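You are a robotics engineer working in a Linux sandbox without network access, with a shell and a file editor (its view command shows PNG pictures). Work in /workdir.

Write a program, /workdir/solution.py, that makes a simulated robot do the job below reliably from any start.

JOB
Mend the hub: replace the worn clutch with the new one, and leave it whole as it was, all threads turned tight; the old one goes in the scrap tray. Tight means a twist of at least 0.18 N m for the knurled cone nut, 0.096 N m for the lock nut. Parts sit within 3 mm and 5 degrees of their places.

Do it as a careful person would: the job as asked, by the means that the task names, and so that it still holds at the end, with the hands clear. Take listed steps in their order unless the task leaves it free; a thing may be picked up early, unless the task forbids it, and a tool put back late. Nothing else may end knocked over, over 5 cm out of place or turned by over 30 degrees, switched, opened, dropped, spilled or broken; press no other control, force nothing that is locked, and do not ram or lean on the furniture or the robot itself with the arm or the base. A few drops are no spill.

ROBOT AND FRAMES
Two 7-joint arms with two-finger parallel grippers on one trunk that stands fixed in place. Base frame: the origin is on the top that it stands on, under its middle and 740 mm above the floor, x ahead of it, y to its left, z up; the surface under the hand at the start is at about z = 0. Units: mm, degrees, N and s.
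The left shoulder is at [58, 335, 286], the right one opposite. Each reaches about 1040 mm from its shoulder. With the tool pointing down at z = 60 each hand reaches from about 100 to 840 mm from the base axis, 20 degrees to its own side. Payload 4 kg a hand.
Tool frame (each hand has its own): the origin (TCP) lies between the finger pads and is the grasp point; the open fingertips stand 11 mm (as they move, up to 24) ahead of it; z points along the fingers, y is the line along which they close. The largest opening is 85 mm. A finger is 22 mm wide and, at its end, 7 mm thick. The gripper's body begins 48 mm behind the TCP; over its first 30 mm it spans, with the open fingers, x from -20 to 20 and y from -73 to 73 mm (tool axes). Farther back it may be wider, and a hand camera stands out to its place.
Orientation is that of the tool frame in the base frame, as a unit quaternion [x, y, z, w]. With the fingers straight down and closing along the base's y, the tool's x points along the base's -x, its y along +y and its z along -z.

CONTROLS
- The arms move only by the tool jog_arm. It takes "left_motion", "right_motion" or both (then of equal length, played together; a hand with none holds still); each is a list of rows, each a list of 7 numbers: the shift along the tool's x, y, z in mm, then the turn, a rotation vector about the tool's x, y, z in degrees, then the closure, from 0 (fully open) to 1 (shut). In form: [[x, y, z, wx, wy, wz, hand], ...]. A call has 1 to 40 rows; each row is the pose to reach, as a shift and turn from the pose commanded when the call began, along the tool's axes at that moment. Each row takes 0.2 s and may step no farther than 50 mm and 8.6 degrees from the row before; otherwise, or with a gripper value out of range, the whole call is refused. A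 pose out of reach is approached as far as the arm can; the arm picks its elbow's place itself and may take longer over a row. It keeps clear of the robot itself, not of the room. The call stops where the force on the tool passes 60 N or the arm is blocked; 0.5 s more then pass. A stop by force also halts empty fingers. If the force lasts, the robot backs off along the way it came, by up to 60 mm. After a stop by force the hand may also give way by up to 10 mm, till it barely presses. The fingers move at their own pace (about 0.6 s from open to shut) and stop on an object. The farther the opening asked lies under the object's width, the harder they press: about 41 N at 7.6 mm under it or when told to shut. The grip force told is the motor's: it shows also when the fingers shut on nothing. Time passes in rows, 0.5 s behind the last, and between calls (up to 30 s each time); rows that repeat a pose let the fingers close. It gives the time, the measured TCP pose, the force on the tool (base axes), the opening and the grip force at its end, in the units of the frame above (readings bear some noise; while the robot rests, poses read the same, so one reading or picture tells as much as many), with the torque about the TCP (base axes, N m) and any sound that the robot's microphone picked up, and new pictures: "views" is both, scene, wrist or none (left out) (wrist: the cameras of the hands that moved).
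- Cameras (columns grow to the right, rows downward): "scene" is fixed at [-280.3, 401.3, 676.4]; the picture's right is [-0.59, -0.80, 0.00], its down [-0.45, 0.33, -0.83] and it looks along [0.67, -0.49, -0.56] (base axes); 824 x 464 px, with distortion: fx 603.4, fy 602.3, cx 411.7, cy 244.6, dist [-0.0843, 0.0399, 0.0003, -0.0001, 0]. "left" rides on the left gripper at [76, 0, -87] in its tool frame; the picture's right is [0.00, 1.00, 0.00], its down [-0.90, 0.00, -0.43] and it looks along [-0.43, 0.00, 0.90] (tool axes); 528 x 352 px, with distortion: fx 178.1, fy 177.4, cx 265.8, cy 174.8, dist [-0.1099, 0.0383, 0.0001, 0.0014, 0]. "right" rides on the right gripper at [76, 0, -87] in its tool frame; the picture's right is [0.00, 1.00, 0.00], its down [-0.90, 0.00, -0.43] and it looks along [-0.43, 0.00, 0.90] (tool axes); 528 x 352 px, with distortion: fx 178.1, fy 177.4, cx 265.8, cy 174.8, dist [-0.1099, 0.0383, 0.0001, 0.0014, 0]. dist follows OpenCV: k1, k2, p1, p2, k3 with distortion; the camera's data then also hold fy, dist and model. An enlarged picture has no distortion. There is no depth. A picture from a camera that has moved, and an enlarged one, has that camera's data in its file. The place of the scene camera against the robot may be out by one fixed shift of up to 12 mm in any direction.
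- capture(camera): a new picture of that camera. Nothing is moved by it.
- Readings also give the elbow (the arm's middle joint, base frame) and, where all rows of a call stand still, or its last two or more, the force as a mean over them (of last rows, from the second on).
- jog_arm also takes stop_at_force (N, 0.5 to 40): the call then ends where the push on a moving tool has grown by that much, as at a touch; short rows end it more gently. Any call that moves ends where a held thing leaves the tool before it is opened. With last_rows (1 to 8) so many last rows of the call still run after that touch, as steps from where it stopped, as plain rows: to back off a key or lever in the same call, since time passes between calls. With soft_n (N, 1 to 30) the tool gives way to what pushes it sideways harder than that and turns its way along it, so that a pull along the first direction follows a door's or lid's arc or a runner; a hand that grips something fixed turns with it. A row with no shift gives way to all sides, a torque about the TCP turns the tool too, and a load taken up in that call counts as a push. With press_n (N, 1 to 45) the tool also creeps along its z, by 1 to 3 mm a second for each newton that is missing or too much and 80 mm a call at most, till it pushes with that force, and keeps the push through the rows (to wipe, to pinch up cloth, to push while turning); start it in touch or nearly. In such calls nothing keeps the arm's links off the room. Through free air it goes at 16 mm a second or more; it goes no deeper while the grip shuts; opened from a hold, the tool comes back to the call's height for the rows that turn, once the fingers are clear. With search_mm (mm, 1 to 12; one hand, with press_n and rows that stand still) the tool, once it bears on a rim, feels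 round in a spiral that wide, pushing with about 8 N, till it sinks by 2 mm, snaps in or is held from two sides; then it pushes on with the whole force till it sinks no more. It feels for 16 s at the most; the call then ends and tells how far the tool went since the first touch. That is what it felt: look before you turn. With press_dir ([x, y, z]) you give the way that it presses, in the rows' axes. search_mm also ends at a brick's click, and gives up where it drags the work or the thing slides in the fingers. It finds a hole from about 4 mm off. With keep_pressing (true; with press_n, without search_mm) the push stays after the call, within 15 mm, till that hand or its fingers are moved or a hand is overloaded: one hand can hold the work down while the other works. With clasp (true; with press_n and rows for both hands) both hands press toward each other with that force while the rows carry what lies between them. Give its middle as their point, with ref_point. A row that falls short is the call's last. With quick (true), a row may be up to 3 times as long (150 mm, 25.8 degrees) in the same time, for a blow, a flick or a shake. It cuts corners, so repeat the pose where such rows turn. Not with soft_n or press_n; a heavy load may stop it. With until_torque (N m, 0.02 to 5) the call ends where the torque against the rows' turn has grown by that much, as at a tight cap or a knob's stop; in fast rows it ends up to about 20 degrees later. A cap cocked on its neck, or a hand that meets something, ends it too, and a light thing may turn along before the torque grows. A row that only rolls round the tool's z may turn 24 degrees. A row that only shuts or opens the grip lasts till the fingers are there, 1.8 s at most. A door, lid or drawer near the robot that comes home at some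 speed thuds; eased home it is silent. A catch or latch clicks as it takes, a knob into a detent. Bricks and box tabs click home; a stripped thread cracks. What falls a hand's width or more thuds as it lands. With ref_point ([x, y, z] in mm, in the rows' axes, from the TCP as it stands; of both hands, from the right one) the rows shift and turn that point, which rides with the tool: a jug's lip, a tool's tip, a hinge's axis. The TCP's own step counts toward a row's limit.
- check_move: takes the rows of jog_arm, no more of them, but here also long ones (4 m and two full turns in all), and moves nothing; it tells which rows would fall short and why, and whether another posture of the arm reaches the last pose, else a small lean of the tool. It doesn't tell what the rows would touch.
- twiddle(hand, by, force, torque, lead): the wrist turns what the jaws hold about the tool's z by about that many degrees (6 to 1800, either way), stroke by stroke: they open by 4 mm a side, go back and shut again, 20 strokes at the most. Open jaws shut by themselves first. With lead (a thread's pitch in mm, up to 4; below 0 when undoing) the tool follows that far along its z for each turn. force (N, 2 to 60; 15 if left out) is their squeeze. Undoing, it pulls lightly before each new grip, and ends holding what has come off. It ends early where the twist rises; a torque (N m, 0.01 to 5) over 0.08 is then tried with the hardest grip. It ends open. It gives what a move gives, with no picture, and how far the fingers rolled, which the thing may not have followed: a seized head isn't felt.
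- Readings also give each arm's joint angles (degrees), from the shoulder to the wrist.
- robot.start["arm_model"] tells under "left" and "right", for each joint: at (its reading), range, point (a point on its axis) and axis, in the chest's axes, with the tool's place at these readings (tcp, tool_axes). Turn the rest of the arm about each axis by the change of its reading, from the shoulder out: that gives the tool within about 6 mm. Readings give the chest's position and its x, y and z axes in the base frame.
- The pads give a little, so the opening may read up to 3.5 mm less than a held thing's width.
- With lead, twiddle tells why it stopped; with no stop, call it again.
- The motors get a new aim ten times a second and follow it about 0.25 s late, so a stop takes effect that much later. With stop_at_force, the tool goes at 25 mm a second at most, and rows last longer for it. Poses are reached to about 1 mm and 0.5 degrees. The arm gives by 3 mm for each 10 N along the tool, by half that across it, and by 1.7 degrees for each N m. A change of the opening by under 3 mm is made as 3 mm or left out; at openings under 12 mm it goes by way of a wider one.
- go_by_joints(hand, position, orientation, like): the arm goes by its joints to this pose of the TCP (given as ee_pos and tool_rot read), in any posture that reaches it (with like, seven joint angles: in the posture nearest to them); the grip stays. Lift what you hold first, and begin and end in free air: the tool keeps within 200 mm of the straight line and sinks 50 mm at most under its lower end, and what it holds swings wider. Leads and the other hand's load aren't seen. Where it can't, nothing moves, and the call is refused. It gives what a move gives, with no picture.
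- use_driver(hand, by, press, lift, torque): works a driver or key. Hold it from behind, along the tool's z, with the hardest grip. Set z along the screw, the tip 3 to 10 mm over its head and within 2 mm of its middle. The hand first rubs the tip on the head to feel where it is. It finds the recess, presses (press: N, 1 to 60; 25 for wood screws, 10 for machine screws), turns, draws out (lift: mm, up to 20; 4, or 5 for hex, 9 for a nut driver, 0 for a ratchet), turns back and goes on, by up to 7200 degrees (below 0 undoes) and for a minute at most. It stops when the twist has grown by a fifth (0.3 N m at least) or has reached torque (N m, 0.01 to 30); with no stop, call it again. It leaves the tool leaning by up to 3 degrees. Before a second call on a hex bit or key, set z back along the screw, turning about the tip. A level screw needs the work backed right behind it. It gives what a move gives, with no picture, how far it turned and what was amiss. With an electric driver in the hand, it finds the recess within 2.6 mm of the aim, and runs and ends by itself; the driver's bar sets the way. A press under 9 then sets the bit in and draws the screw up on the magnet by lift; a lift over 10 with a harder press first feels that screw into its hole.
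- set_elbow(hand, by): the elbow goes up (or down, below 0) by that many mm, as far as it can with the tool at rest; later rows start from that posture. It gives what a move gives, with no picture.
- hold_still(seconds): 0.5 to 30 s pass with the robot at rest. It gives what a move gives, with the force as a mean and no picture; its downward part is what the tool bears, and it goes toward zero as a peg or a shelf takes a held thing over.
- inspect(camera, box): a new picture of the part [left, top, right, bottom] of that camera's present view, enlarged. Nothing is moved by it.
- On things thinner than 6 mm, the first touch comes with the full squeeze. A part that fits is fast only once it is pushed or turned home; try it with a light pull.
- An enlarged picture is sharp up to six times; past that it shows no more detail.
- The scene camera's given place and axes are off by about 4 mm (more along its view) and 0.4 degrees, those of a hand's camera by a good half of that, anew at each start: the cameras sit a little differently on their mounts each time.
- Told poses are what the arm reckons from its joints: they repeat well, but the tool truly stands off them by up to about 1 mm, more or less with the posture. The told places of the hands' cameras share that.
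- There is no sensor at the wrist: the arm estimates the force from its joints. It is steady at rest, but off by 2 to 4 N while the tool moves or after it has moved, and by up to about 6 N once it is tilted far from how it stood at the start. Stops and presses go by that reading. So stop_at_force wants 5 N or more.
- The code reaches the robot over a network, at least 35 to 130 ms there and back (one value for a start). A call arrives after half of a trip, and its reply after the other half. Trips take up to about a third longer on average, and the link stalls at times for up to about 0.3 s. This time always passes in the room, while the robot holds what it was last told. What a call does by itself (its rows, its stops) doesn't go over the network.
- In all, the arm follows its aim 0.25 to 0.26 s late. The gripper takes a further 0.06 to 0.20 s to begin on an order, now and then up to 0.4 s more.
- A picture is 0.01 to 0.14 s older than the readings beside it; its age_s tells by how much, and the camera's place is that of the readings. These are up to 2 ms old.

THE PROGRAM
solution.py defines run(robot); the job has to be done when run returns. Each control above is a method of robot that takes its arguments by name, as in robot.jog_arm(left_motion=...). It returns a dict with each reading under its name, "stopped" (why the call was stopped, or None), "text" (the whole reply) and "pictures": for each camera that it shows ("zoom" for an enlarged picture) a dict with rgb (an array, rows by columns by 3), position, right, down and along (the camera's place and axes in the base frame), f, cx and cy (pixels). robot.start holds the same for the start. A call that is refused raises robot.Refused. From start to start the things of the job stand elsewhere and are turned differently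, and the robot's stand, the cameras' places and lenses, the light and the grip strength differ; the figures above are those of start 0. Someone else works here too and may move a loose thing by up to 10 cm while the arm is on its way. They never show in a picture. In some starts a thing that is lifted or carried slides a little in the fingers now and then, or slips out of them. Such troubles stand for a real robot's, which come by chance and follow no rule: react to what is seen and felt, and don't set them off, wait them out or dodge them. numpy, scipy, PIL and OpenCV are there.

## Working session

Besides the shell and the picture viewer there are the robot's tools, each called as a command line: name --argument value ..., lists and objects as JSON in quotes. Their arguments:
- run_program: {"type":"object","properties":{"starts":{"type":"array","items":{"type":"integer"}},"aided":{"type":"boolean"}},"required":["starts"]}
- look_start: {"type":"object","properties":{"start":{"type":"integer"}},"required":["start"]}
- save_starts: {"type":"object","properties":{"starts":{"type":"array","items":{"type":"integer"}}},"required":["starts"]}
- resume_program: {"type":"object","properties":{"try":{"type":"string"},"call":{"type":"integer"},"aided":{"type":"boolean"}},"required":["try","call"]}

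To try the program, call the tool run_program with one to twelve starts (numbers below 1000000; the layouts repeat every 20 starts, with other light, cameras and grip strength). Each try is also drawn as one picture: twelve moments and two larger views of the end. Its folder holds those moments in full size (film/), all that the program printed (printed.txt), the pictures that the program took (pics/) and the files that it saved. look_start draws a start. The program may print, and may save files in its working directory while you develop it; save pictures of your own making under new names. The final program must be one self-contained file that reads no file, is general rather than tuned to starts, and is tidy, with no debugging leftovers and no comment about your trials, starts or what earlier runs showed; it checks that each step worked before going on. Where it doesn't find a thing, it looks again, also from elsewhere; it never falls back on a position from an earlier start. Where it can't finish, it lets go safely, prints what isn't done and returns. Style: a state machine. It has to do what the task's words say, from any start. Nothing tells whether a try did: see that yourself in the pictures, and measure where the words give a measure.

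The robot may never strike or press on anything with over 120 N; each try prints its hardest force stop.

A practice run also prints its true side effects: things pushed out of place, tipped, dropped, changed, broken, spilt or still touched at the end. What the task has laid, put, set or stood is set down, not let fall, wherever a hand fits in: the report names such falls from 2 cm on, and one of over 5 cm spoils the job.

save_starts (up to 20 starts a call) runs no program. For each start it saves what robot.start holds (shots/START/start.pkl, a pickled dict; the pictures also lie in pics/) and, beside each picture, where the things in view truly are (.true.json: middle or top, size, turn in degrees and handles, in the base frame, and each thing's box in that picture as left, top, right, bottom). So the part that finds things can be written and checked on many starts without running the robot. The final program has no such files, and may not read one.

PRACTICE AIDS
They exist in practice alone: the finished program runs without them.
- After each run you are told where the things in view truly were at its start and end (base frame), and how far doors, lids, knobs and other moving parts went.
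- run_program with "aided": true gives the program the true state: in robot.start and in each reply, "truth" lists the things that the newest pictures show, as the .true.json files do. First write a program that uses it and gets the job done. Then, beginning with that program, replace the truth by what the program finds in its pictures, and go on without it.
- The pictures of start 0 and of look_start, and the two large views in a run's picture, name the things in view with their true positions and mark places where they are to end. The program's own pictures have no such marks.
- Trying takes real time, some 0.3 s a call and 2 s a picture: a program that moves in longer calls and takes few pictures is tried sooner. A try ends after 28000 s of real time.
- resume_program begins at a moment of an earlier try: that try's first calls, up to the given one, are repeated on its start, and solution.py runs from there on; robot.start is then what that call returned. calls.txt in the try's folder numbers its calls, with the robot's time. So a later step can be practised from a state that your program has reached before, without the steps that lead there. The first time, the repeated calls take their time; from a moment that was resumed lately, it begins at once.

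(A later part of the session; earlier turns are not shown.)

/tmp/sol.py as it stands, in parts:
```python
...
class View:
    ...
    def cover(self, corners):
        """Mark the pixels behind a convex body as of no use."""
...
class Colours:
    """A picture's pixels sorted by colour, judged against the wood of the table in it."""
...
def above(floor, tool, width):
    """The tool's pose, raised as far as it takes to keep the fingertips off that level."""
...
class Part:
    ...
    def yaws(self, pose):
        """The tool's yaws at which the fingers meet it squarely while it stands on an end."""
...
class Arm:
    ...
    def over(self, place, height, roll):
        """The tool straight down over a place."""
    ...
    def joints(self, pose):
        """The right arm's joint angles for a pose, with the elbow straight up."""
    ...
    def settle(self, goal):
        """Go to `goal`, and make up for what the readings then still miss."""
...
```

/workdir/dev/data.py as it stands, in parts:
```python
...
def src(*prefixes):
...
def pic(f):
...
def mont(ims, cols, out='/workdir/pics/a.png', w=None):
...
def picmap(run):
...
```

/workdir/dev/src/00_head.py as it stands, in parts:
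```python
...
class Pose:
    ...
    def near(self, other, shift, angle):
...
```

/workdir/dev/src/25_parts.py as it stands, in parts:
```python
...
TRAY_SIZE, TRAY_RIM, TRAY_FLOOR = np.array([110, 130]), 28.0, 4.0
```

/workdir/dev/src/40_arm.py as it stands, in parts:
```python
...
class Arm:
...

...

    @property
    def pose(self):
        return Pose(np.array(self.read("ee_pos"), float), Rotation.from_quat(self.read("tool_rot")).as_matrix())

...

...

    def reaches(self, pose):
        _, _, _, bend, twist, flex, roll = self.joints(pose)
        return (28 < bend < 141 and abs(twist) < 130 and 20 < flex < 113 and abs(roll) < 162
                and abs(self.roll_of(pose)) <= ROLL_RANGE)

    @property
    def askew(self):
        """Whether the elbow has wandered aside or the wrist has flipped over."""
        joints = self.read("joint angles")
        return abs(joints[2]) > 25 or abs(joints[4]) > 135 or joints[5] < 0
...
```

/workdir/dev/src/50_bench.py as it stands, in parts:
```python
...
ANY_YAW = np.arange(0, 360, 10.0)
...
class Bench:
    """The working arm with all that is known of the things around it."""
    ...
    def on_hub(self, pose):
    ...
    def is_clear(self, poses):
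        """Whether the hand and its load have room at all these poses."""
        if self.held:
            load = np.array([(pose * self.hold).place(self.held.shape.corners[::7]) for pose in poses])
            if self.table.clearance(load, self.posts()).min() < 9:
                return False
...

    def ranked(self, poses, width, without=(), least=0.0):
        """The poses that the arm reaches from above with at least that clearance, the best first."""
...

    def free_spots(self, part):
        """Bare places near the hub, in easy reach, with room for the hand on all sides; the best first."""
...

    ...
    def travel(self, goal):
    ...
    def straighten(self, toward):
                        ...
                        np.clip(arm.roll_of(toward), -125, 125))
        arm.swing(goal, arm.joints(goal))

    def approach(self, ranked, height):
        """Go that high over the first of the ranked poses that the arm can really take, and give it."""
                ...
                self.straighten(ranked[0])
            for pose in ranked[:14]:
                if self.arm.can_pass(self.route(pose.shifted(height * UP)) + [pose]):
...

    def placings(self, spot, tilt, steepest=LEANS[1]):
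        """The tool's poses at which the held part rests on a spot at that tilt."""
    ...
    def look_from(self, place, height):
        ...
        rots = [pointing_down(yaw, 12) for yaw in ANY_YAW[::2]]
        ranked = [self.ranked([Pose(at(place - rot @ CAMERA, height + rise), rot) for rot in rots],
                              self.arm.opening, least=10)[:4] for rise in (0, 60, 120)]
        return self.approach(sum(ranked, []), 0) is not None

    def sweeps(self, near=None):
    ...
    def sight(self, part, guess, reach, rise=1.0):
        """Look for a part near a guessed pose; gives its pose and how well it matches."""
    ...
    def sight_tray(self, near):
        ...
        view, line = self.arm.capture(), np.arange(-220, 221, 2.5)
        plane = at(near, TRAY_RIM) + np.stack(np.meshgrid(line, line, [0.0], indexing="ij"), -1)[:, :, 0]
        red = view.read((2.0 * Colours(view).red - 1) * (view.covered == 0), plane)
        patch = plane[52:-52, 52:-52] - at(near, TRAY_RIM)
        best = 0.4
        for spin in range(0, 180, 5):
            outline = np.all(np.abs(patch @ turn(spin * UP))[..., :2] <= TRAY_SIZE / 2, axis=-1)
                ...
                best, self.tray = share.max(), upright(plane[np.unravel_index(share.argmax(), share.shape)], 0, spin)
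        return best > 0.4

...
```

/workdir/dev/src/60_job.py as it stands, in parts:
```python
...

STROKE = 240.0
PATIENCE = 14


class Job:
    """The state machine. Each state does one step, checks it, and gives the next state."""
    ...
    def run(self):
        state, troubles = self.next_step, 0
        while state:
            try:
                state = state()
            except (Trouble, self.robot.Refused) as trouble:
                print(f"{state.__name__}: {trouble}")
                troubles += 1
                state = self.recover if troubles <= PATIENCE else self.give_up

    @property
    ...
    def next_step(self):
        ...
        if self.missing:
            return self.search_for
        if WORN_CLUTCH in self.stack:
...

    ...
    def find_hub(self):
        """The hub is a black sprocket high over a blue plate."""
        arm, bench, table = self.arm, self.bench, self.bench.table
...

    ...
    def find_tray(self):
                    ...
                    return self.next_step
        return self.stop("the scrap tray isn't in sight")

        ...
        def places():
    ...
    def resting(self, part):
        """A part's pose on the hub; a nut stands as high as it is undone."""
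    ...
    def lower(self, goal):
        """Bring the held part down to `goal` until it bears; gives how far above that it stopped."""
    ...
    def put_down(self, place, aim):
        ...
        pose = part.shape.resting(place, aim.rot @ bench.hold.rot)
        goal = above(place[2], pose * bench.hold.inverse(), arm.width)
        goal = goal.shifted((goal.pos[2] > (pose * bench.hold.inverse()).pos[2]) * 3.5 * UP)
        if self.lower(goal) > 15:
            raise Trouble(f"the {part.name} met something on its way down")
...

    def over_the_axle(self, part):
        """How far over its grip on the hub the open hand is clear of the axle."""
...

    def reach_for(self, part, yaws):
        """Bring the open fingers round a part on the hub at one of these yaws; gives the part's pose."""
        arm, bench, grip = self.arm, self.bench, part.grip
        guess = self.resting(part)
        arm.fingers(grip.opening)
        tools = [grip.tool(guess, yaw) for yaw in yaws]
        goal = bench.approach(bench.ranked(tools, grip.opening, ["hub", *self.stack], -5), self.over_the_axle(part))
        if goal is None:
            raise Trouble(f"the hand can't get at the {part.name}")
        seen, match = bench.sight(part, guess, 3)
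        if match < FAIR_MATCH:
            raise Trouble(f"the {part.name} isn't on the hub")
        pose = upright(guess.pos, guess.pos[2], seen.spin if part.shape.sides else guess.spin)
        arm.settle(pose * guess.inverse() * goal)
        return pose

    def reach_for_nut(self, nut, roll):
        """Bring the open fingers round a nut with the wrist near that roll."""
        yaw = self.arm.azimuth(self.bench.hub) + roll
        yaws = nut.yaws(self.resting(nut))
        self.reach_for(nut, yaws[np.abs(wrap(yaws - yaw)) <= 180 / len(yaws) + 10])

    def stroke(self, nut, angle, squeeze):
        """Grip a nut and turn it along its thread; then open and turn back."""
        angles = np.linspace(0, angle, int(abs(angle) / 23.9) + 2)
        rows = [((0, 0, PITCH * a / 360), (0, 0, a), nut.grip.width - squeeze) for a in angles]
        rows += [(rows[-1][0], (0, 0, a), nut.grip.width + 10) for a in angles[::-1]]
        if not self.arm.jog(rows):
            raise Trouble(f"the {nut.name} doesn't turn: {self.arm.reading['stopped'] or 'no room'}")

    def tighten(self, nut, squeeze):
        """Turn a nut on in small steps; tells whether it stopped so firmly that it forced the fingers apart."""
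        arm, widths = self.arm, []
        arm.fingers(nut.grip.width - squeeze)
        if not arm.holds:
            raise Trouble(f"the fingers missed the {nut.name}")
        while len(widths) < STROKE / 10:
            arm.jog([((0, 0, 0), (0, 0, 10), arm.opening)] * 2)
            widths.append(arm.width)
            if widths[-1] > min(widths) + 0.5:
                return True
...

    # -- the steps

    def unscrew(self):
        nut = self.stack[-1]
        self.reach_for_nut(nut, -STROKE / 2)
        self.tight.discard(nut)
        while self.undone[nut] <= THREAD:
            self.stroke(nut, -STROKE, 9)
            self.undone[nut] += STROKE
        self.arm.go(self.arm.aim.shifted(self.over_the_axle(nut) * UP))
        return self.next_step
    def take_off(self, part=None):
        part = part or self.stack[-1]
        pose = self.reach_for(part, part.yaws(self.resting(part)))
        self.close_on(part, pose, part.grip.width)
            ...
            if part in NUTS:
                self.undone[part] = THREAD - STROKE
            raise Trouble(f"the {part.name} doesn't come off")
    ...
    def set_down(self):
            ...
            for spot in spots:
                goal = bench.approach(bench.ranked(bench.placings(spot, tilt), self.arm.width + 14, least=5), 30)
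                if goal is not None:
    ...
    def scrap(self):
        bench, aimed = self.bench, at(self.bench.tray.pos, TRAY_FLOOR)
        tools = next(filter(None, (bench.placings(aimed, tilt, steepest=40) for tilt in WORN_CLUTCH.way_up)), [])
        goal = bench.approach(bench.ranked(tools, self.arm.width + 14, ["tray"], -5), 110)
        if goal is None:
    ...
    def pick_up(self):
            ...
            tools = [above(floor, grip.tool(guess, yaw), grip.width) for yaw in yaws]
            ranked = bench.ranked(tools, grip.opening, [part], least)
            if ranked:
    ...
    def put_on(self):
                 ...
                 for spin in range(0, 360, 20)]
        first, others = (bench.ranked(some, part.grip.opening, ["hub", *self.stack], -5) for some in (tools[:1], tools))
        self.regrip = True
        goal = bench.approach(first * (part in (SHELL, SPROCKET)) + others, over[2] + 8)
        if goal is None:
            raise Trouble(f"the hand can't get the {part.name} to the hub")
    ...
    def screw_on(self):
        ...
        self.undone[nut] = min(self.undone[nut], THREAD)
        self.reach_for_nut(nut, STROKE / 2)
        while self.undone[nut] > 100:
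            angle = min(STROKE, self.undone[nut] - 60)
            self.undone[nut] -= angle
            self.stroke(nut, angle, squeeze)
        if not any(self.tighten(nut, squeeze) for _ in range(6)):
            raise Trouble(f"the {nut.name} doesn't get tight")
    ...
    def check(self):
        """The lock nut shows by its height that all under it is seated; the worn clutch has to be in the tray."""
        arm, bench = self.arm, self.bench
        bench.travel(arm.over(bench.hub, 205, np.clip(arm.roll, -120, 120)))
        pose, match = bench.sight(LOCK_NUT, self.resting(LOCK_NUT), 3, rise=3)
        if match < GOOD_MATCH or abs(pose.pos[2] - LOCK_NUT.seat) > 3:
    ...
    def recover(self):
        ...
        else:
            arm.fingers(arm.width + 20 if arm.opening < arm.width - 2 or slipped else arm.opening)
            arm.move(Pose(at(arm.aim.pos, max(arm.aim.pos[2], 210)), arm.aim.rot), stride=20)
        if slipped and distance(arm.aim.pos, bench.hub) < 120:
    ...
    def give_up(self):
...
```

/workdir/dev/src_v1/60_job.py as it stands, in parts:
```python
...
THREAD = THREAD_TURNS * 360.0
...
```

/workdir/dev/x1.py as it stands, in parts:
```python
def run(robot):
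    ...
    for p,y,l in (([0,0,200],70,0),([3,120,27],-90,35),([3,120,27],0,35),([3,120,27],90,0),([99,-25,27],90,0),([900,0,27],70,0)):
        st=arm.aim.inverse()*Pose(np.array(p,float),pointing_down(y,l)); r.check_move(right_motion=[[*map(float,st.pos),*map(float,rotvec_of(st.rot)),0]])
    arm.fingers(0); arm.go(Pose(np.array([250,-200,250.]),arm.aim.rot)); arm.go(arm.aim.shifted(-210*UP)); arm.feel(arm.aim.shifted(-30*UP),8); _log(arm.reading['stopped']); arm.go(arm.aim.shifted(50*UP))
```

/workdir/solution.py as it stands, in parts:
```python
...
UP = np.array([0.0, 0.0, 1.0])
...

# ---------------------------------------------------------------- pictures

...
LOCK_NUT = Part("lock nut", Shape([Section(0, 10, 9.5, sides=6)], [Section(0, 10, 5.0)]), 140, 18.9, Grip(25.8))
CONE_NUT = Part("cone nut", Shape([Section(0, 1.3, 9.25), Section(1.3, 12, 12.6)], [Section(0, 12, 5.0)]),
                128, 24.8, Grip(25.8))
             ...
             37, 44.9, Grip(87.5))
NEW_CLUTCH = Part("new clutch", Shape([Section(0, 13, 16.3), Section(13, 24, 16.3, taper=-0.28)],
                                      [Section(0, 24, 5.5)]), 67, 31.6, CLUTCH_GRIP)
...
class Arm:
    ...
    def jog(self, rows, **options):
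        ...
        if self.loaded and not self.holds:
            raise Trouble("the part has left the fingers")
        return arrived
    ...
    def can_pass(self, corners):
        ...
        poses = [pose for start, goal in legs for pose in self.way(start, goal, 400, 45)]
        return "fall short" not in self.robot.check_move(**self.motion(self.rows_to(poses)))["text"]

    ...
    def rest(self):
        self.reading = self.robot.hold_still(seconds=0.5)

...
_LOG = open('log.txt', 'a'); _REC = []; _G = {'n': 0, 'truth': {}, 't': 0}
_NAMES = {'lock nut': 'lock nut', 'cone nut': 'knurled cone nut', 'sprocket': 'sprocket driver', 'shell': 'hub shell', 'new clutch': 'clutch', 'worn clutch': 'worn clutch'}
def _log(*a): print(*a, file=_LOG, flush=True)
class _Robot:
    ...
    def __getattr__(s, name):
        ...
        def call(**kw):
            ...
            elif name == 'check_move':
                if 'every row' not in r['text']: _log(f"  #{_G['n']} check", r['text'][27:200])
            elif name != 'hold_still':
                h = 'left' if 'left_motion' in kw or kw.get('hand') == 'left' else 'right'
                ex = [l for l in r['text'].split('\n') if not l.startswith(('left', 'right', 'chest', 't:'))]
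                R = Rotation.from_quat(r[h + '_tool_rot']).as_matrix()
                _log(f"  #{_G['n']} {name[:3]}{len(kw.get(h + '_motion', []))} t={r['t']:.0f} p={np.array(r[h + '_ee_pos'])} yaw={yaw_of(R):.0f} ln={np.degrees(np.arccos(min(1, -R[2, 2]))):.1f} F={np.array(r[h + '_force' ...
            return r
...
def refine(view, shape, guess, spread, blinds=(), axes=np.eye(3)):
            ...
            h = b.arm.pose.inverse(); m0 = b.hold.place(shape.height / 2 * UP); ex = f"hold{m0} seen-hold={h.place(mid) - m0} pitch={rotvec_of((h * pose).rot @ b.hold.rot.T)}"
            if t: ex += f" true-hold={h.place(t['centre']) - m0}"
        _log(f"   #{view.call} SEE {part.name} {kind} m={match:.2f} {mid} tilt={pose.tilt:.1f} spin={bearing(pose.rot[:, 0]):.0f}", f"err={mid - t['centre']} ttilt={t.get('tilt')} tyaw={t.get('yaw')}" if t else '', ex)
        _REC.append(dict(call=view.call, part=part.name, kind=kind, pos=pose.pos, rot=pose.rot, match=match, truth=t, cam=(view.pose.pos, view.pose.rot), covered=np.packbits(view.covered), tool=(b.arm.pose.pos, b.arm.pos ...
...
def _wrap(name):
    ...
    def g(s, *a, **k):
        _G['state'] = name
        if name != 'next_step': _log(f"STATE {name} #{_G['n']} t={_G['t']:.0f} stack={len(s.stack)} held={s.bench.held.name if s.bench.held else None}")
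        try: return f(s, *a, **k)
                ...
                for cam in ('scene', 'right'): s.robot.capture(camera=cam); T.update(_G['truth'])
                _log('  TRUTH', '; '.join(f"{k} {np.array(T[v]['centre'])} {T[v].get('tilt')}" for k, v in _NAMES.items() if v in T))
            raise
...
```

```bash
cd /workdir; python3 - <<'E'
def edit(p,*pairs):
    s=open(p).read()
    for a,b in pairs:
        assert s.count(a)==1,(p,a,s.count(a))
        s=s.replace(a,b)
    open(p,'w').write(s)
open('dev/ed.py','w').write('''def edit(p,*pairs):
    p='/workdir/dev/src/'+p if '/' not in p else p
    s=open(p).read()
    for a,b in pairs:
        assert s.count(a)==1,(p,a,s.count(a))
        s=s.replace(a,b)
    open(p,'w').write(s)
def between(p,start,end,new):
    p='/workdir/dev/src/'+p if '/' not in p else p
    s=open(p).read(); assert s.count(start)==1,(start,s.count(start)); i=s.index(start); j=s.index(end,i+len(start))
    open(p,'w').write(s[:i]+new+s[j:])
''')
import sys; sys.path.insert(0,'dev')
from ed import *
between('50_bench.py','    def ranked(','    def free_spots','''    def ranked(self, groups, width, without=(), least=0.0):
        """Group by group, the best of the poses that the arm reaches from above with at least that clearance."""
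        arm, ranked = self.arm, []
        for poses in groups:
            costs = []
            for pose in filter(arm.reaches, poses):
                room = self.room([pose.shifted(rise * UP) for rise in (0, 40, 100)], width, without)
                if room.min() >= least and not any(pose.near(other, 20, 19) for other in self.shunned):
                    strain = abs(arm.roll_of(pose) - arm.roll) / 100 + (arm.joints(pose)[6] / 110) ** 4
                    costs.append(((np.maximum(35 - room, 0) ** 2).sum() / 100 + strain, pose))
            ranked += [pose for _, pose in sorted(costs, key=lambda entry: entry[0])[:24 // len(groups)]]
        return ranked

''')
edit('50_bench.py',("        arm.swing(goal, arm.joints(goal))\n","        with suppress(arm.robot.Refused):\n            arm.swing(goal, arm.joints(goal))\n"),
("            for pose in ranked[:14]:","            for pose in ranked:"),
("""        ranked = [self.ranked([Pose(at(place - rot @ CAMERA, height + rise), rot) for rot in rots],
                              self.arm.opening, least=10)[:4] for rise in (0, 60, 120)]
        return self.approach(sum(ranked, []), 0) is not None
""","""        groups = [[Pose(at(place - rot @ CAMERA, height + rise), rot) for rot in rots] for rise in (0, 50, 100, 150)]
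        return self.approach(self.ranked(groups, self.arm.opening, least=10), 0) is not None
"""))
between('60_job.py','    def reach_for(self','    # -- the steps','''    def reach_for(self, part, yaws):
        """Bring the open fingers round a part on the hub, at a yaw from these groups; gives the part's pose."""
        arm, bench, grip = self.arm, self.bench, part.grip
        pose = self.resting(part)
        arm.fingers(grip.opening)
        tools = [[grip.tool(pose, yaw) for yaw in group] for group in yaws]
        goal = bench.approach(bench.ranked(tools, grip.opening, ["hub", *self.stack], -5), self.over_the_axle(part))
        if goal is None:
            raise Trouble(f"the hand can't get at the {part.name}")
        seen, match = bench.sight(part, pose, 3)
        if match < FAIR_MATCH:
            raise Trouble(f"the {part.name} isn't on the hub")
        pose, yaw = upright(pose.pos, pose.pos[2], seen.spin), yaw_of(goal.rot)
        arm.settle(grip.tool(pose, yaw + (wrap(pose.spin + 90 - yaw, 60) if part is LOCK_NUT else 0)))
        return pose

    def reach_for_nut(self, nut, way):
        """Reach for a nut with the wrist wound back; gives a stroke that way, in whole flats, that it has room for."""
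        arm = self.arm
        self.reach_for(nut, [[arm.azimuth(self.bench.hub) + way * roll] for roll in range(120, 0, -20)])
        return way * min((ROLL_RANGE + way * arm.roll) // 60, 4) * 60

    def stroke(self, nut, angle, squeeze):
        """Grip a nut and turn it along its thread; then open and turn back."""
        angles = np.linspace(0, angle, int(abs(angle) / 23.9) + 2)
        rows = [((0, 0, PITCH * a / 360), (0, 0, a), nut.grip.width - squeeze) for a in angles]
        rows += [(rows[-1][0], (0, 0, a), nut.grip.width + 10) for a in angles[::-1]]
        if not self.arm.jog(rows):
            raise Trouble(f"the {nut.name} doesn't turn: {self.arm.reading['stopped'] or 'no room'}")

    def tighten(self, nut, angle, squeeze):
        """Turn a nut on in small steps; tells whether it stopped so firmly that it forced the fingers apart."""
        arm, widths = self.arm, []
        arm.fingers(nut.grip.width - squeeze)
        if not arm.holds:
            raise Trouble(f"the fingers missed the {nut.name}")
        while len(widths) < angle / 10:
            arm.jog([((0, 0, 0), (0, 0, 10), arm.opening)] * 2)
            widths.append(arm.width)
            if widths[-1] > min(widths) + 0.5:
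                return True
        arm.fingers(nut.grip.width + 10)
        arm.spin(-angle)
        return False

''')
edit('60_job.py',("STROKE = 240.0\nPATIENCE = 14\n","MOST_STEPS, MOST_TROUBLES = 200, 14\n"),
("""        state, troubles = self.next_step, 0
        while state:
            try:
                state = state()
""","""        state, steps, troubles = self.next_step, 0, 0
        while state:
            steps += 1
            try:
                state = state() if steps < MOST_STEPS and troubles < MOST_TROUBLES else self.give_up()
"""),
("                state = self.recover if troubles <= PATIENCE else self.give_up\n","                state = self.recover\n"),
("""        goal = above(place[2], pose * bench.hold.inverse(), arm.width)
        goal = goal.shifted((goal.pos[2] > (pose * bench.hold.inverse()).pos[2]) * 3.5 * UP)
        if self.lower(goal) > 15:""","""        if self.lower(above(place[2], pose * bench.hold.inverse(), arm.width)) > 15:"""),
("""        self.reach_for_nut(nut, -STROKE / 2)
""","""        stroke = self.reach_for_nut(nut, -1)
"""),
("""            self.stroke(nut, -STROKE, 9)
            self.undone[nut] += STROKE
""","""            self.stroke(nut, stroke, 9)
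            self.undone[nut] -= stroke
"""),
("self.reach_for(part, part.yaws(self.resting(part)))","self.reach_for(part, [ANY_YAW])"),
("self.undone[part] = THREAD - STROKE","self.undone[part] = THREAD - 360"),
("bench.ranked(bench.placings(spot, tilt), self.arm.width + 14, least=5)","bench.ranked([bench.placings(spot, tilt)], self.arm.width + 14, least=5)"),
("""        tools = next(filter(None, (bench.placings(aimed, tilt, steepest=40) for tilt in WORN_CLUTCH.way_up)), [])
""","""        tools = [bench.placings(aimed, tilt, steepest=40) for tilt in WORN_CLUTCH.way_up]
"""),
("ranked = bench.ranked(tools, grip.opening, [part], least)","ranked = bench.ranked([tools], grip.opening, [part], least)"),
("""        first, others = (bench.ranked(some, part.grip.opening, ["hub", *self.stack], -5) for some in (tools[:1], tools))
        self.regrip = True
        goal = bench.approach(first * (part in (SHELL, SPROCKET)) + others, over[2] + 8)
""","""        groups = [tools[:1], tools[1:]] if part in (SHELL, SPROCKET) else [tools]
        self.regrip = True
        goal = bench.approach(bench.ranked(groups, part.grip.opening, ["hub", *self.stack], -5), over[2] + 8)
"""),
("        self.reach_for_nut(nut, STROKE / 2)\n","        stroke = self.reach_for_nut(nut, 1)\n"),
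("angle = min(STROKE, self.undone[nut] - 60)","angle = min(stroke, self.undone[nut] - 60)"),
("self.tighten(nut, squeeze) for","self.tighten(nut, stroke, squeeze) for"),
("""        bench.travel(arm.over(bench.hub, 205, np.clip(arm.roll, -120, 120)))
""","""        bench.approach(bench.ranked([[Pose(at(bench.hub, 205), pointing_down(yaw)) for yaw in ANY_YAW]], arm.opening), 0)
"""),
("""            arm.fingers(arm.width + 20 if arm.opening < arm.width - 2 or slipped else arm.opening)
""","""            if slipped or arm.holds:
                arm.fingers(arm.width + 20)
"""))
E
cat > dev/hooks.py <<'E'


# ======== DEV HOOKS (not in the final program)
import pickle as _pk, traceback as _tb, random as _rd
np.set_printoptions(precision=1, suppress=True, linewidth=200)
_LOG = open('log.txt', 'a'); _REC = []; _G = {'n': 0, 'truth': {}, 't': 0, 'drops': {}}
_NAMES = {'lock nut': 'lock nut', 'cone nut': 'knurled cone nut', 'sprocket': 'sprocket driver', 'shell': 'hub shell', 'new clutch': 'clutch', 'worn clutch': 'worn clutch'}
_CFG = dict(drop=0.0, per_part=2, offset=0.0)
#CFG
def _log(*a): print(*a, file=_LOG, flush=True)
def _truths(r):
    T = {}
    for cam in ('scene', 'right'): r.capture(camera=cam); T.update(_G['truth'])
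    return T
class _Robot:
    def __init__(s, r): s.r = r; s.start = r.start; s.Refused = r.Refused
    def __getattr__(s, name):
        f = getattr(s.r, name)
        def call(**kw):
            _G['n'] += 1
            job = _G.get('job'); rows = kw.get('right_motion')
            if name == 'jog_arm' and rows and job.bench.held and job.arm.loaded and not job.regrip or name == 'jog_arm' and rows and job.bench.held and _G.get('state') == 'put_on':
                part = job.bench.held; step = job.arm.aim.rot @ rows[-1][:3]
                if np.hypot(*step[:2]) > 60 and _G['drops'].get(part, 0) < _CFG['per_part'] and _rd.random() < _CFG['drop']:
                    _G['drops'][part] = _G['drops'].get(part, 0) + 1
                    k = _rd.randrange(len(rows)); rows = [list(r) for r in (rows + rows[-1:] * 3)[:k + 3]]
                    for r in rows[k:]: r[6] = max(0, 1 - (job.arm.width + 16) / 85)
                    kw['right_motion'] = rows; _log('  INJECT drop', part.name, k)
            try: r = f(**kw)
            except s.Refused as e: _log(f"  #{_G['n']} REFUSED {name}", str(e)[:200]); raise
            _G['t'] = r.get('t', _G['t'])
            if name in ('inspect', 'capture'):
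                _G['truth'] = {t['name']: t for t in r.get('truth', []) if 'centre' in t}
                for p in r['pictures'].values(): p['call'] = _G['n']
            elif name == 'check_move':
                if 'every row' not in r['text']: _log(f"  #{_G['n']} check", r['text'][27:130])
            elif name != 'hold_still':
                h = 'left' if 'left_motion' in kw or kw.get('hand') == 'left' else 'right'
                ex = [l for l in r['text'].split('\n') if not l.startswith(('left', 'right', 'chest', 't:'))]
                R = Rotation.from_quat(r[h + '_tool_rot']).as_matrix(); q = r[h + '_joint angles']
                _log(f"  #{_G['n']} {name[:3]}{len(kw.get(h + '_motion', []))} t={r['t']:.0f} p={np.array(r[h + '_ee_pos'])} yaw={yaw_of(R):.0f} ln={np.degrees(np.arctan2(R[2, 0], -R[2, 2])):.1f} F={np.array(r[h + '_force']).round().astype(int)} w={r[h + '_width']} g={r[h + '_grip_force']:.0f} q3567={[round(q[i]) for i in (2, 4, 5, 6)]}", ' | '.join(ex).replace('(right hand)', '').replace('the force on the tool changed by as much as was asked; the commanded pose now lies on the row', 'TOUCH ').replace("'s line, as far along as the tool got", '')[:400])
            return r
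        return call
_vi = View.__init__
def _view_init(s, picture, mount=None): _vi(s, picture, mount); s.call = picture.get('call')
View.__init__ = _view_init
_refine = refine
def refine(view, shape, guess, spread, blinds=(), axes=np.eye(3)):
    pose, match = _refine(view, shape, guess, spread, blinds, axes)
    part = next((p for p in (*MENDED, WORN_CLUTCH) if p.shape is shape), None)
    if part:
        t = _G['truth'].get(_NAMES[part.name]); b = _G['job'].bench; mid = pose.place(shape.middle)
        kind = 'held' if b.held is part else 'hub' if b.on_hub(pose) else 'table'
        ex = ''
        if kind == 'held':
            h = b.arm.pose.inverse(); m0 = b.hold.place(shape.middle); ex = f"seen-hold={h.place(mid) - m0} pitch={rotvec_of((h * pose).rot @ b.hold.rot.T)[1]:.1f}"
            if t: ex += f" true-hold={h.place(t['centre']) - m0}"
        _log(f"   #{view.call} SEE {part.name} {kind} m={match:.2f} {mid} tilt={pose.tilt:.0f} az={pose.spin if pose.on_end else bearing(pose.axis):.0f}", f"err={mid - t['centre']} ttilt={t.get('tilt')} tyaw={t.get('yaw')}" if t else '', ex)
        _REC.append(dict(call=view.call, part=part.name, kind=kind, pos=pose.pos, rot=pose.rot, match=match, truth=t, truths=dict(_G['truth']), cam=(view.pose.pos, view.pose.rot), covered=np.packbits(view.covered), tool=(b.arm.pose.pos, b.arm.pose.rot), width=b.arm.width, hub=b.hub, hold=(b.hold.pos, b.hold.rot) if b.held else None, state=_G.get('state')))
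    return pose, match
_st = Bench.sight_tray
def _sight_tray(s, near):
    ok = _st(s, near); t = _G['truth'].get('scrap tray')
    _log(f"   TRAY {ok} {s.tray and s.tray.pos}", f"err={s.tray.pos[:2] - t['centre'][:2]}" if t and ok else ''); return ok
Bench.sight_tray = _sight_tray
_cal = Bench.calibrate
def _calibrate(s, sights):
    r = _cal(s, sights); _log('   CAL', r, s.hub, r and (s.arm.mount.pos, rotvec_of(s.arm.mount.rot) * 10)); return r
Bench.calibrate = _calibrate
_odd = Bench.odd_spots
def _odd_spots(s, part, since):
    r = _odd(s, part, since); _log('   ODD', part.name, since, [p[:2].astype(int).tolist() for p in r[:8]])
    _pk.dump(dict(views=[(v.call, v.pose.pos, v.pose.rot, np.packbits(v.covered)) for v, _ in s.table.views], since=since, part=part.name, hub=s.hub, brake=s.brake_arm, tray=(s.tray.pos, s.tray.rot), places={p.name: (q.pos, q.rot) for p, q in s.places.items()}, truth=_G.get('lost')), open(f"odd{_G['n']}.pkl", 'wb'))
    return r
Bench.odd_spots = _odd_spots
_app = Bench.approach
def _approach(s, ranked, height):
    r = _app(s, ranked, height)
    if ranked: _log(f"   APPROACH n={len(ranked)} got={next((k for k, p in enumerate(ranked) if p is r), None)}")
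    return r
Bench.approach = _approach
def _wrap(name):
    f = getattr(Job, name)
    def g(s, *a, **k):
        _G['state'] = name
        _log(f"STATE {name} #{_G['n']} t={_G['t']:.0f} stack={len(s.stack)} held={s.bench.held.name if s.bench.held else None}")
        if name == 'search_for' and 'truth' in s.robot.start and s.stack and len(s.missing) and next(iter(s.missing.values())) is not None or name == 'search_for' and 'truth' in s.robot.start and not s.stack:
            part = next(iter(s.missing)); s.robot.hold_still(seconds=1.0); t = _G['lost'] = _truths(s.robot).get(_NAMES[part.name])
            _log('  LOST', part.name, 'near', s.missing[part], 'truth', t and (t['centre'], t['tilt'], t['yaw']))
        try: return f(s, *a, **k)
        except (Trouble, s.robot.Refused) as e:
            _log('TROUBLE', name, e)
            if 'truth' in s.robot.start and 'left the fingers' not in str(e):
                T = _truths(s.robot)
                _log('  TRUTH', '; '.join(f"{k} {np.array(T[v]['centre'])} {T[v].get('tilt')}" for k, v in _NAMES.items() if v in T))
            raise
        finally: _pk.dump(_REC, open('rec.pkl', 'wb'))
    g.__name__ = name; setattr(Job, name, g)
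for _n in 'survey find_hub measure_hub find_tray unscrew take_off set_down scrap pick_up put_on screw_on recover search_for check give_up'.split():
    _wrap(_n)
if _CFG['drop']: MOST_STEPS, MOST_TROUBLES = 300, 30
def run(robot):
    _rd.seed(int(np.asarray(robot.start['pictures']['scene']['rgb']).sum()))
    job = _G['job'] = Job(_Robot(robot))
    try: job.run()
    except Exception as e:
        _log(_tb.format_exc()); print('EXC', _G.get('state'), repr(e)[:200])
E
cat > dev/build.sh <<'E'
#!/bin/bash
# build.sh            -> clean solution.py ; build.sh dev ["python to set _CFG"] -> with hooks
cd /workdir; cat dev/src/*.py > solution.py
[ "$1" = dev ] && python3 - "$2" >> solution.py <<'P'
import sys; print(open('dev/hooks.py').read().replace('#CFG', sys.argv[1]))
P
python3 -c "import ast;ast.parse(open('solution.py').read())"; python3 -m pyflakes solution.py 2>/dev/null; wc -l solution.py
E
dev/build.sh dev
```

```text
1627 solution.py
```

run_program --starts '[33,37]' --aided true

```text
start 33: the program ran to its end; ended at 794 s after 623 calls; force stops 0; side effects: none; picture: runs/015_start33/film.png
truly, at the start (base frame, mm): clutch middle [160.0, 36.0, 12.0], turned -157.0 degrees; hub shell middle [450.0, 90.0, 74.0], turned 180.0 degrees; sprocket driver middle [450.0, 90.0, 112.0], turned 180.0 degrees; knurled cone nut middle [450.0, 90.0, 134.0], turned 180.0 degrees; lock nut middle [450.0, 90.0, 145.0], turned 180.0 degrees; scrap tray top [295.0, 216.0, 4.0], turned -15.0 degrees; hub leaflet middle [543.0, -152.0, 133.0], turned -171.0 degrees; scrap tray middle [295.0, 216.0, 14.0], turned -15.0 degrees
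truly, at the end (base frame, mm): brake sleeve middle [450.0, 90.0, 56.0], turned -180.0 degrees; clutch middle [160.0, 36.0, 12.0], turned -157.0 degrees; hub shell middle [211.0, -70.0, 37.0], turned -170.0 degrees; sprocket driver middle [121.0, 161.0, 16.0], turned -140.0 degrees; knurled cone nut middle [250.0, 70.0, 6.0], turned 43.0 degrees; lock nut middle [311.0, 0.0, 5.0], turned 70.0 degrees; worn clutch middle [403.0, -10.0, 12.0], turned 160.0 degrees; scrap tray top [295.0, 216.0, 4.0], turned -15.0 degrees; hub leaflet middle [543.0, -152.0, 133.0], turned -171.0 degrees; scrap tray middle [295.0, 216.0, 14.0], turned -15.0 degrees
Not done: the worn clutch isn't in the scrap tray; the new clutch isn't on the hub; the shell isn't on the hub; the sprocket isn't on the hub; the cone nut isn't on the hub; the lock nut isn't on the hub

start 37: the program ran to its end; ended at 440 s after 249 calls; force stops 0; side effects: none; picture: runs/015_start37/film.png
truly, at the start (base frame, mm): clutch middle [90.0, -49.0, 12.0], turned 13.0 degrees; hub shell middle [160.0, 100.0, 74.0], turned -90.0 degrees; sprocket driver middle [160.0, 100.0, 112.0], turned -90.0 degrees; knurled cone nut middle [160.0, 100.0, 134.0], turned -90.0 degrees; lock nut middle [160.0, 100.0, 145.0], turned -90.0 degrees; scrap tray top [290.0, -284.0, 4.0], turned -83.0 degrees; hub leaflet middle [439.0, 225.0, 133.0], turned -89.0 degrees
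truly, at the end (base frame, mm): brake sleeve middle [160.0, 100.0, 56.0], turned -90.0 degrees; clutch middle [90.0, -49.0, 12.0], turned 13.0 degrees; hub shell middle [250.0, 80.0, 37.0], turned 10.0 degrees; sprocket driver middle [451.0, -131.0, 16.0], turned -139.0 degrees; knurled cone nut middle [331.0, -100.0, 6.0], turned 59.0 degrees; lock nut middle [251.0, -41.0, 5.0], turned 160.0 degrees; worn clutch middle [250.0, 229.0, 12.0], turned 161.0 degrees; scrap tray top [290.0, -284.0, 4.0], turned -83.0 degrees; hub leaflet middle [439.0, 225.0, 133.0], turned -89.0 degrees
scrap: the hand can't get to the scrap tray
scrap: the hand can't get to the scrap tray
scrap: the hand can't get to the scrap tray
scrap: the hand can't get to the scrap tray
scrap: the hand can't get to the scrap tray
scrap: the hand can't get to the scrap tray
scrap: the hand can't get to the scrap tray
scrap: the hand can't get to the scrap tray
scrap: the hand can't get to the scrap tray
scrap: the hand can't get to the scrap tray
scrap: the hand can't get to the scrap tray
scrap: the hand can't get to the scrap tray
scrap: the hand can't get to the scrap tray
scrap: the hand can't get to the scrap tray
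Not done: the worn clutch isn't in the scrap tray; the new clutch isn't on the hub; the shell isn't on the hub; the sprocket isn't on the hub; the cone nut isn't on the hub; the lock nut isn't on the hub
```

```bash
cd /workdir; grep -A22 -m1 "STATE scrap" runs/015_start33/log.txt | cut -c1-200; grep -c "STATE scrap" runs/015_start33/log.txt;  grep -A6 -m1 "STATE scrap" runs/015_start37/log.txt | cut -c1-200; awk '/STATE scrap/{exit} /^  #.*q3567/{print $NF, $(NF-1), $(NF-2), $(NF-3)} /STATE|APPROACH/' runs/015_start37/log.txt | awk '/STATE/{printf "\n%s ", $2; next} /APPROACH/{printf "[%s] ", $3; next} {printf "%s ", $4}' | sed 's/q3567=\[//g; s/,//g' | cut -c1-200
```

```text
STATE scrap #191 t=376 stack=0 held=worn clutch
  #193 jog7 t=378 p=[285.9 213.1 193.4] yaw=20 ln=35.0 F=[ 4 -2  1] w=31.2 g=36 q3567=[2, 44, 45, -93] 
  #194 jog2 t=380 p=[285.3 212.5 142. ] yaw=20 ln=35.0 F=[ 3 -2  1] w=31.2 g=35 q3567=[4, 48, 39, -100] 
   APPROACH n=8 got=0
   TRAY False [292.5 215.    0. ] 
STATE find_tray #196 t=380 stack=0 held=worn clutch
  #198 jog6 t=382 p=[286.  212.7 299.2] yaw=20 ln=35.0 F=[ 3 -4  0] w=31.2 g=36 q3567=[-2, 38, 59, -80] 
  #199 jog3 t=384 p=[236.7 191.  300.3] yaw=20 ln=12.2 F=[2 0 0] w=31.2 g=35 q3567=[-10, 16, 75, -63] 
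   APPROACH n=24 got=0
   TRAY True [295. 215.   0.] err=[ 0. -1.]
STATE scrap #201 t=385 stack=0 held=worn clutch
  #203 jog5 t=387 p=[287.9 213.9 300.2] yaw=10 ln=35.0 F=[ 2 -3  0] w=31.2 g=36 q3567=[1, 36, 67, -87] 
  #204 jog6 t=388 p=[287.9 213.9 141.4] yaw=10 ln=35.0 F=[ 3 -1  0] w=31.2 g=35 q3567=[4, 44, 48, -104] 
   APPROACH n=8 got=0
   TRAY False [295. 215.   0.] 
STATE find_tray #206 t=389 stack=0 held=worn clutch
  #208 jog6 t=391 p=[288.2 213.3 299.4] yaw=10 ln=35.0 F=[ 3 -2  0] w=31.2 g=35 q3567=[0, 37, 67, -87] 
  #209 jog5 t=393 p=[237.2 190.8 300.2] yaw=20 ln=11.8 F=[ 1 -1  0] w=31.2 g=36 q3567=[-11, 16, 75, -63] 
   APPROACH n=24 got=0
   TRAY True [295.  217.5   0. ] err=[0.  1.5]
STATE scrap #211 t=394 stack=0 held=worn clutch
  #213 jog5 t=396 p=[288.1 216.3 299.6] yaw=10 ln=35.0 F=[ 2 -3 -1] w=31.2 g=36 q3567=[0, 37, 67, -87] 
  #214 jog6 t=398 p=[287.7 215.5 141.3] yaw=10 ln=35.2 F=[ 3 -3  0] w=31.2 g=36 q3567=[5, 44, 47, -103] 
42
STATE scrap #196 t=403 stack=0 held=worn clutch
TROUBLE scrap the hand can't get to the scrap tray
  TRUTH lock nut [251. -41.   5.] 0; cone nut [ 331. -100.    6.] 0; sprocket [ 451. -131.   16.] 0; shell [250.  80.  37.] 0; new clutch [ 90. -49.  12.] 0; worn clutch [159.  99. 178.] 0
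STATE recover #198 t=403 stack=0 held=worn clutch
STATE scrap #199 t=404 stack=0 held=worn clutch
TROUBLE scrap the hand can't get to the scrap tray
  TRUTH lock nut [251. -41.   5.] 0; cone nut [ 331. -100.    6.] 0; sprocket [ 451. -131.   16.] 0; shell [250.  80.  37.] 0; new clutch [ 90. -49.  12.] 0; worn clutch [159.  99. 178.] 0

survey 1 1 0 18 -4 -14 -15 
find_hub 0 
measure_hub 0 0 0 0 -86 -86 -106 -106 
find_tray -97 -4 8 9 [got=0] 
search_for 24 28 [got=0] 15 -3 -8 -11 [got=0] -62 -66 [got=1] 
unscrew -66 -107 -1 -1 [got=0] 3 69 71 70 71 70 70 68 72 72 72 75 
take_off 75 79 -1 -1 [got=0] 1 1 1 
set_down 1 2 1 [got=0] row 1 2 
unscrew 2 2 7 [got=0] 7 65 67 69 67 68 65 70 70 70 68 70 
take_off 70 75 -1 -2 [got=0] -2 -2 -2 
set_down -2 11 9 [got=0] row 7 11 
take_off 11 13 -4 -4 [got=0] -4 -4 -2 
set_down 16 14 [got=0] row 13 15 
take_off 15 17 -3 -3 [got=0] -3 -3 -4 
set_down -22 -18 [got=0] row -17 -20 
take_off -20 -21 -47 [got=0] -42 -42 -47 
```

```bash
cd /workdir; cat > dev/x2.py <<'E'
import sys; sys.path.insert(0,'dev')
from data import *
S=src()
M=picmap('015_start33'); v=S.View(pic(M[196])); c=S.Colours(v)
im=v.rgb.copy(); m=im.copy(); m[c.red]=(255,0,255); m[c.wood]=(0,255,0)
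mont([im,m],2)
E
python3 dev/x2.py
```

```text
(no output)
```

View /workdir/pics/a.png

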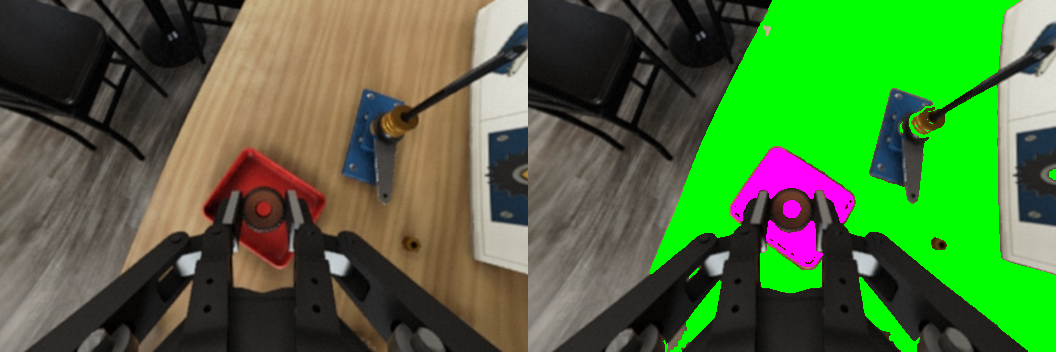

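```bash
cd /workdir; python3 - <<'E'
import sys; sys.path.insert(0,'dev')
from ed import *
between('40_arm.py','    def reaches(','    @property\n    def askew','''    def reaches(self, pose):
        return 28 < self.joints(pose)[3] < 141 and abs(self.roll_of(pose)) <= ROLL_RANGE

    def strain(self, pose):
        """How near a pose brings the wrist's joints to their ends, or the hand in line with the forearm."""
        twist, flex, roll = self.joints(pose)[4:]
        return (twist / 100) ** 4 + (flex / 105) ** 8 + (roll / 110) ** 4 + max(30 - flex, 0) / 4

''')
edit('50_bench.py',("strain = abs(arm.roll_of(pose) - arm.roll) / 100 + (arm.joints(pose)[6] / 110) ** 4","strain = abs(arm.roll_of(pose) - arm.roll) / 100 + arm.strain(pose)"),
("""        plane = at(near, TRAY_RIM) + np.stack(""","""        if self.held:
            view.cover((self.arm.pose * self.hold).place(self.held.shape.corners))
        plane = at(near, TRAY_RIM) + np.stack("""),
("best = 0.4\n","best = least = 0.25\n"),("return best > 0.4","return best > least"))
edit('/workdir/dev/hooks.py',("q3567={[round(q[i]) for i in (2, 4, 5, 6)]}\"","q3567={[round(q[i]) for i in (2, 4, 5, 6)]} ez={r[h + '_elbow'][2]:.0f}\""))
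E
grep -h "TOUCH\|stopped" runs/015_start37/log.txt | cut -c1-220 | head -5; dev/build.sh dev "_CFG.update(drop=0.45)"
```

```text
  #99 jog7 t=214 p=[250.2 -40.   25.5] yaw=10 ln=-0.1 F=[0 0 2] w=19.2 g=37 q3567=[1, -2, 20, -44] stopped in row 7 : TOUCH 
  #140 jog7 t=329 p=[330.5 -99.4  25.7] yaw=-20 ln=-0.0 F=[ 0 -1  2] w=25.5 g=38 q3567=[7, -12, 21, -48] stopped in row 7 : TOUCH 
  #161 jog7 t=357 p=[ 449.7 -129.5   46.5] yaw=-30 ln=-0.1 F=[-1  1  2] w=33.2 g=38 q3567=[13, -14, 35, -44] stopped in row 7 : TOUCH 
  #182 jog7 t=385 p=[250.2  80.1  87.6] yaw=120 ln=0.1 F=[ 1  1 -2] w=44.0 g=35 q3567=[-17, 15, 43, 42] stopped in row 7 : TOUCH 
1632 solution.py
```

run_program --starts '[33,37,31,26]' --aided true

```text
start 33: the program ran to its end; ended at 1762 s after 1229 calls; force stops 0; side effects: none; picture: runs/016_start33/film.png
truly, at the start (base frame, mm): clutch middle [160.0, 36.0, 12.0], turned -157.0 degrees; hub shell middle [450.0, 90.0, 74.0], turned 180.0 degrees; sprocket driver middle [450.0, 90.0, 112.0], turned 180.0 degrees; knurled cone nut middle [450.0, 90.0, 134.0], turned 180.0 degrees; lock nut middle [450.0, 90.0, 145.0], turned 180.0 degrees; scrap tray top [295.0, 216.0, 4.0], turned -15.0 degrees; hub leaflet middle [543.0, -152.0, 133.0], turned -171.0 degrees; scrap tray middle [295.0, 216.0, 14.0], turned -15.0 degrees
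truly, at the end (base frame, mm): brake sleeve middle [450.0, 90.0, 56.0], turned 180.0 degrees; clutch middle [449.0, 89.0, 79.0], turned 108.0 degrees; hub shell middle [260.0, -49.0, 30.0], turned 36.0 degrees; sprocket driver middle [210.0, -82.0, 16.0], turned -167.0 degrees; knurled cone nut middle [251.0, 71.0, 6.0], turned 51.0 degrees; lock nut middle [311.0, 0.0, 5.0], turned 70.0 degrees; worn clutch middle [299.0, 225.0, 16.0], turned -173.0 degrees; scrap tray top [313.0, 243.0, 4.0], turned -25.0 degrees; hub leaflet middle [543.0, -152.0, 133.0], turned -171.0 degrees
put_on: the part has left the fingers
pick_up: the hand can't get at the shell
pick_up: the hand can't get at the shell
pick_up: the hand can't get at the shell
pick_up: the hand can't get at the shell
pick_up: the hand can't get at the shell
pick_up: the hand can't get at the shell
pick_up: the hand can't get at the shell
pick_up: the hand can't get at the shell
pick_up: the hand can't get at the shell
pick_up: the hand can't get at the shell
pick_up: the hand can't get at the shell
pick_up: the hand can't get at the shell
pick_up: the hand can't get at the shell
pick_up: the hand can't get at the shell
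pick_up: the hand can't get at the shell
pick_up: the hand can't get at the shell
pick_up: the hand can't get at the shell
pick_up: the hand can't get at the shell
pick_up: the hand can't get at the shell
pick_up: the hand can't get at the shell
pick_up: the hand can't get at the shell
pick_up: the hand can't get at the shell
pick_up: the hand can't get at the shell
pick_up: the hand can't get at the shell
pick_up: the hand can't get at the shell
pick_up: the hand can't get at the shell
pick_up: the hand can't get at the shell
pick_up: the hand can't get at the shell
pick_up: the hand can't get at the shell
Not done: the shell isn't on the hub; the sprocket isn't on the hub; the cone nut isn't on the hub; the lock nut isn't on the hub

start 37: the program ran to its end; ended at 891 s after 494 calls; force stops 0; side effects: hub clutch worn was dropped, not set down; picture: runs/016_start37/film.png
truly, at the start (base frame, mm): clutch middle [90.0, -49.0, 12.0], turned 13.0 degrees; hub shell middle [160.0, 100.0, 74.0], turned -90.0 degrees; sprocket driver middle [160.0, 100.0, 112.0], turned -90.0 degrees; knurled cone nut middle [160.0, 100.0, 134.0], turned -90.0 degrees; lock nut middle [160.0, 100.0, 145.0], turned -90.0 degrees; scrap tray top [290.0, -284.0, 4.0], turned -83.0 degrees; hub leaflet middle [439.0, 225.0, 133.0], turned -89.0 degrees
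truly, at the end (base frame, mm): clutch middle [160.0, 100.0, 79.0], turned 8.0 degrees; hub shell middle [159.0, 100.0, 74.0], turned -89.0 degrees; sprocket driver middle [159.0, 100.0, 112.0], turned -90.0 degrees; knurled cone nut middle [160.0, 100.0, 134.0], turned 92.0 degrees; lock nut middle [160.0, 100.0, 145.0], turned 170.0 degrees; worn clutch middle [293.0, -283.0, 16.0], turned 48.0 degrees; scrap tray top [295.0, -286.0, 4.0], turned -83.0 degrees; scrap tray middle [295.0, -286.0, 14.0], turned -83.0 degrees; pump valve middle [250.0, -575.0, 36.0], turned -90.0 degrees; shampoo button middle [186.0, -560.0, 18.0], turned -90.0 degrees; pump valve middle [250.0, -630.0, 36.0], turned -90.0 degrees; dispenser leaflet middle [469.0, -620.0, 133.0], turned -90.0 degrees; pump holder middle [250.0, -630.0, 22.0], turned 0.0 degrees; body wash button middle [186.0, -640.0, 18.0], turned -90.0 degrees
set_down: the part has left the fingers
scrap: the part has left the fingers
scrap: the part has left the fingers
The hub is mended and the worn clutch is in the scrap tray.

start 31: the program ran to its end; ended at 593 s after 418 calls; force stops 0; side effects: none; picture: runs/016_start31/film.png
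truly, at the start (base frame, mm): clutch middle [166.0, -62.0, 12.0], turned -140.0 degrees; hub shell middle [160.0, 100.0, 74.0], turned -90.0 degrees; sprocket driver middle [160.0, 100.0, 112.0], turned -90.0 degrees; knurled cone nut middle [160.0, 100.0, 134.0], turned -90.0 degrees; lock nut middle [160.0, 100.0, 145.0], turned -90.0 degrees; scrap tray top [201.0, -252.0, 4.0], turned -81.0 degrees; hub leaflet middle [438.0, 129.0, 133.0], turned -99.0 degrees
truly, at the end (base frame, mm): brake sleeve middle [160.0, 100.0, 56.0], turned -90.0 degrees; clutch middle [166.0, -62.0, 12.0], turned -140.0 degrees; hub shell middle [281.0, 158.0, 31.0], turned -61.0 degrees; sprocket driver middle [390.0, -231.0, 16.0], turned -150.0 degrees; knurled cone nut middle [249.0, -90.0, 6.0], turned 93.0 degrees; lock nut middle [200.0, 179.0, 10.0], turned -30.0 degrees; worn clutch middle [230.0, -20.0, 16.0], turned -100.0 degrees; scrap tray top [201.0, -252.0, 4.0], turned -81.0 degrees; hub leaflet middle [438.0, 129.0, 133.0], turned -99.0 degrees; scrap tray middle [201.0, -252.0, 14.0], turned -81.0 degrees
set_down: the part has left the fingers
set_down: the part has left the fingers
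retake: the shell isn't on the hub
scrap: the part has left the fingers
scrap: the hand can't get to the scrap tray
scrap: the hand can't get to the scrap tray
scrap: the hand can't get to the scrap tray
scrap: the hand can't get to the scrap tray
scrap: the hand can't get to the scrap tray
scrap: the hand can't get to the scrap tray
scrap: the hand can't get to the scrap tray
scrap: the hand can't get to the scrap tray
scrap: the hand can't get to the scrap tray
scrap: the hand can't get to the scrap tray
scrap: the hand can't get to the scrap tray
scrap: the hand can't get to the scrap tray
scrap: the hand can't get to the scrap tray
scrap: the hand can't get to the scrap tray
scrap: the hand can't get to the scrap tray
scrap: the hand can't get to the scrap tray
scrap: the hand can't get to the scrap tray
scrap: the hand can't get to the scrap tray
scrap: the hand can't get to the scrap tray
scrap: the hand can't get to the scrap tray
scrap: the hand can't get to the scrap tray
scrap: the hand can't get to the scrap tray
scrap: the hand can't get to the scrap tray
scrap: the hand can't get to the scrap tray
scrap: the hand can't get to the scrap tray
scrap: the hand can't get to the scrap tray
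Not done: the worn clutch isn't in the scrap tray; the new clutch isn't on the hub; the shell isn't on the hub; the sprocket isn't on the hub; the cone nut isn't on the hub; the lock nut isn't on the hub

start 26: the program ran to its end; ended at 782 s after 484 calls; force stops 0; side effects: none; picture: runs/016_start26/film.png
truly, at the start (base frame, mm): clutch middle [368.0, 107.0, 12.0], turned 12.0 degrees; hub shell middle [210.0, 100.0, 74.0], turned -90.0 degrees; sprocket driver middle [210.0, 100.0, 112.0], turned -90.0 degrees; knurled cone nut middle [210.0, 100.0, 134.0], turned -90.0 degrees; lock nut middle [210.0, 100.0, 145.0], turned -90.0 degrees; scrap tray top [430.0, -234.0, 4.0], turned -61.0 degrees; hub leaflet middle [547.0, 157.0, 133.0], turned -86.0 degrees; scrap tray middle [430.0, -234.0, 14.0], turned -61.0 degrees
truly, at the end (base frame, mm): brake sleeve middle [210.0, 100.0, 56.0], turned -87.0 degrees; clutch middle [210.0, 100.0, 79.0], turned 69.0 degrees; hub shell middle [427.0, 146.0, 37.0], turned -110.0 degrees; sprocket driver middle [259.0, -101.0, 16.0], turned -110.0 degrees; knurled cone nut middle [330.0, 10.0, 6.0], turned 95.0 degrees; lock nut middle [299.0, 70.0, 10.0], turned -160.0 degrees; worn clutch middle [432.0, -231.0, 16.0], turned -154.0 degrees; scrap tray top [430.0, -234.0, 4.0], turned -61.0 degrees
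set_down: the part has left the fingers
take_off: the part has left the fingers
retake: the part has left the fingers
pick_up: the part has left the fingers
put_on: the part has left the fingers
retake: the shell isn't on the hub
Can't go on: the shell isn't in sight.
Not done: the shell isn't on the hub; the sprocket isn't on the hub; the cone nut isn't on the hub; the lock nut isn't on the hub
```

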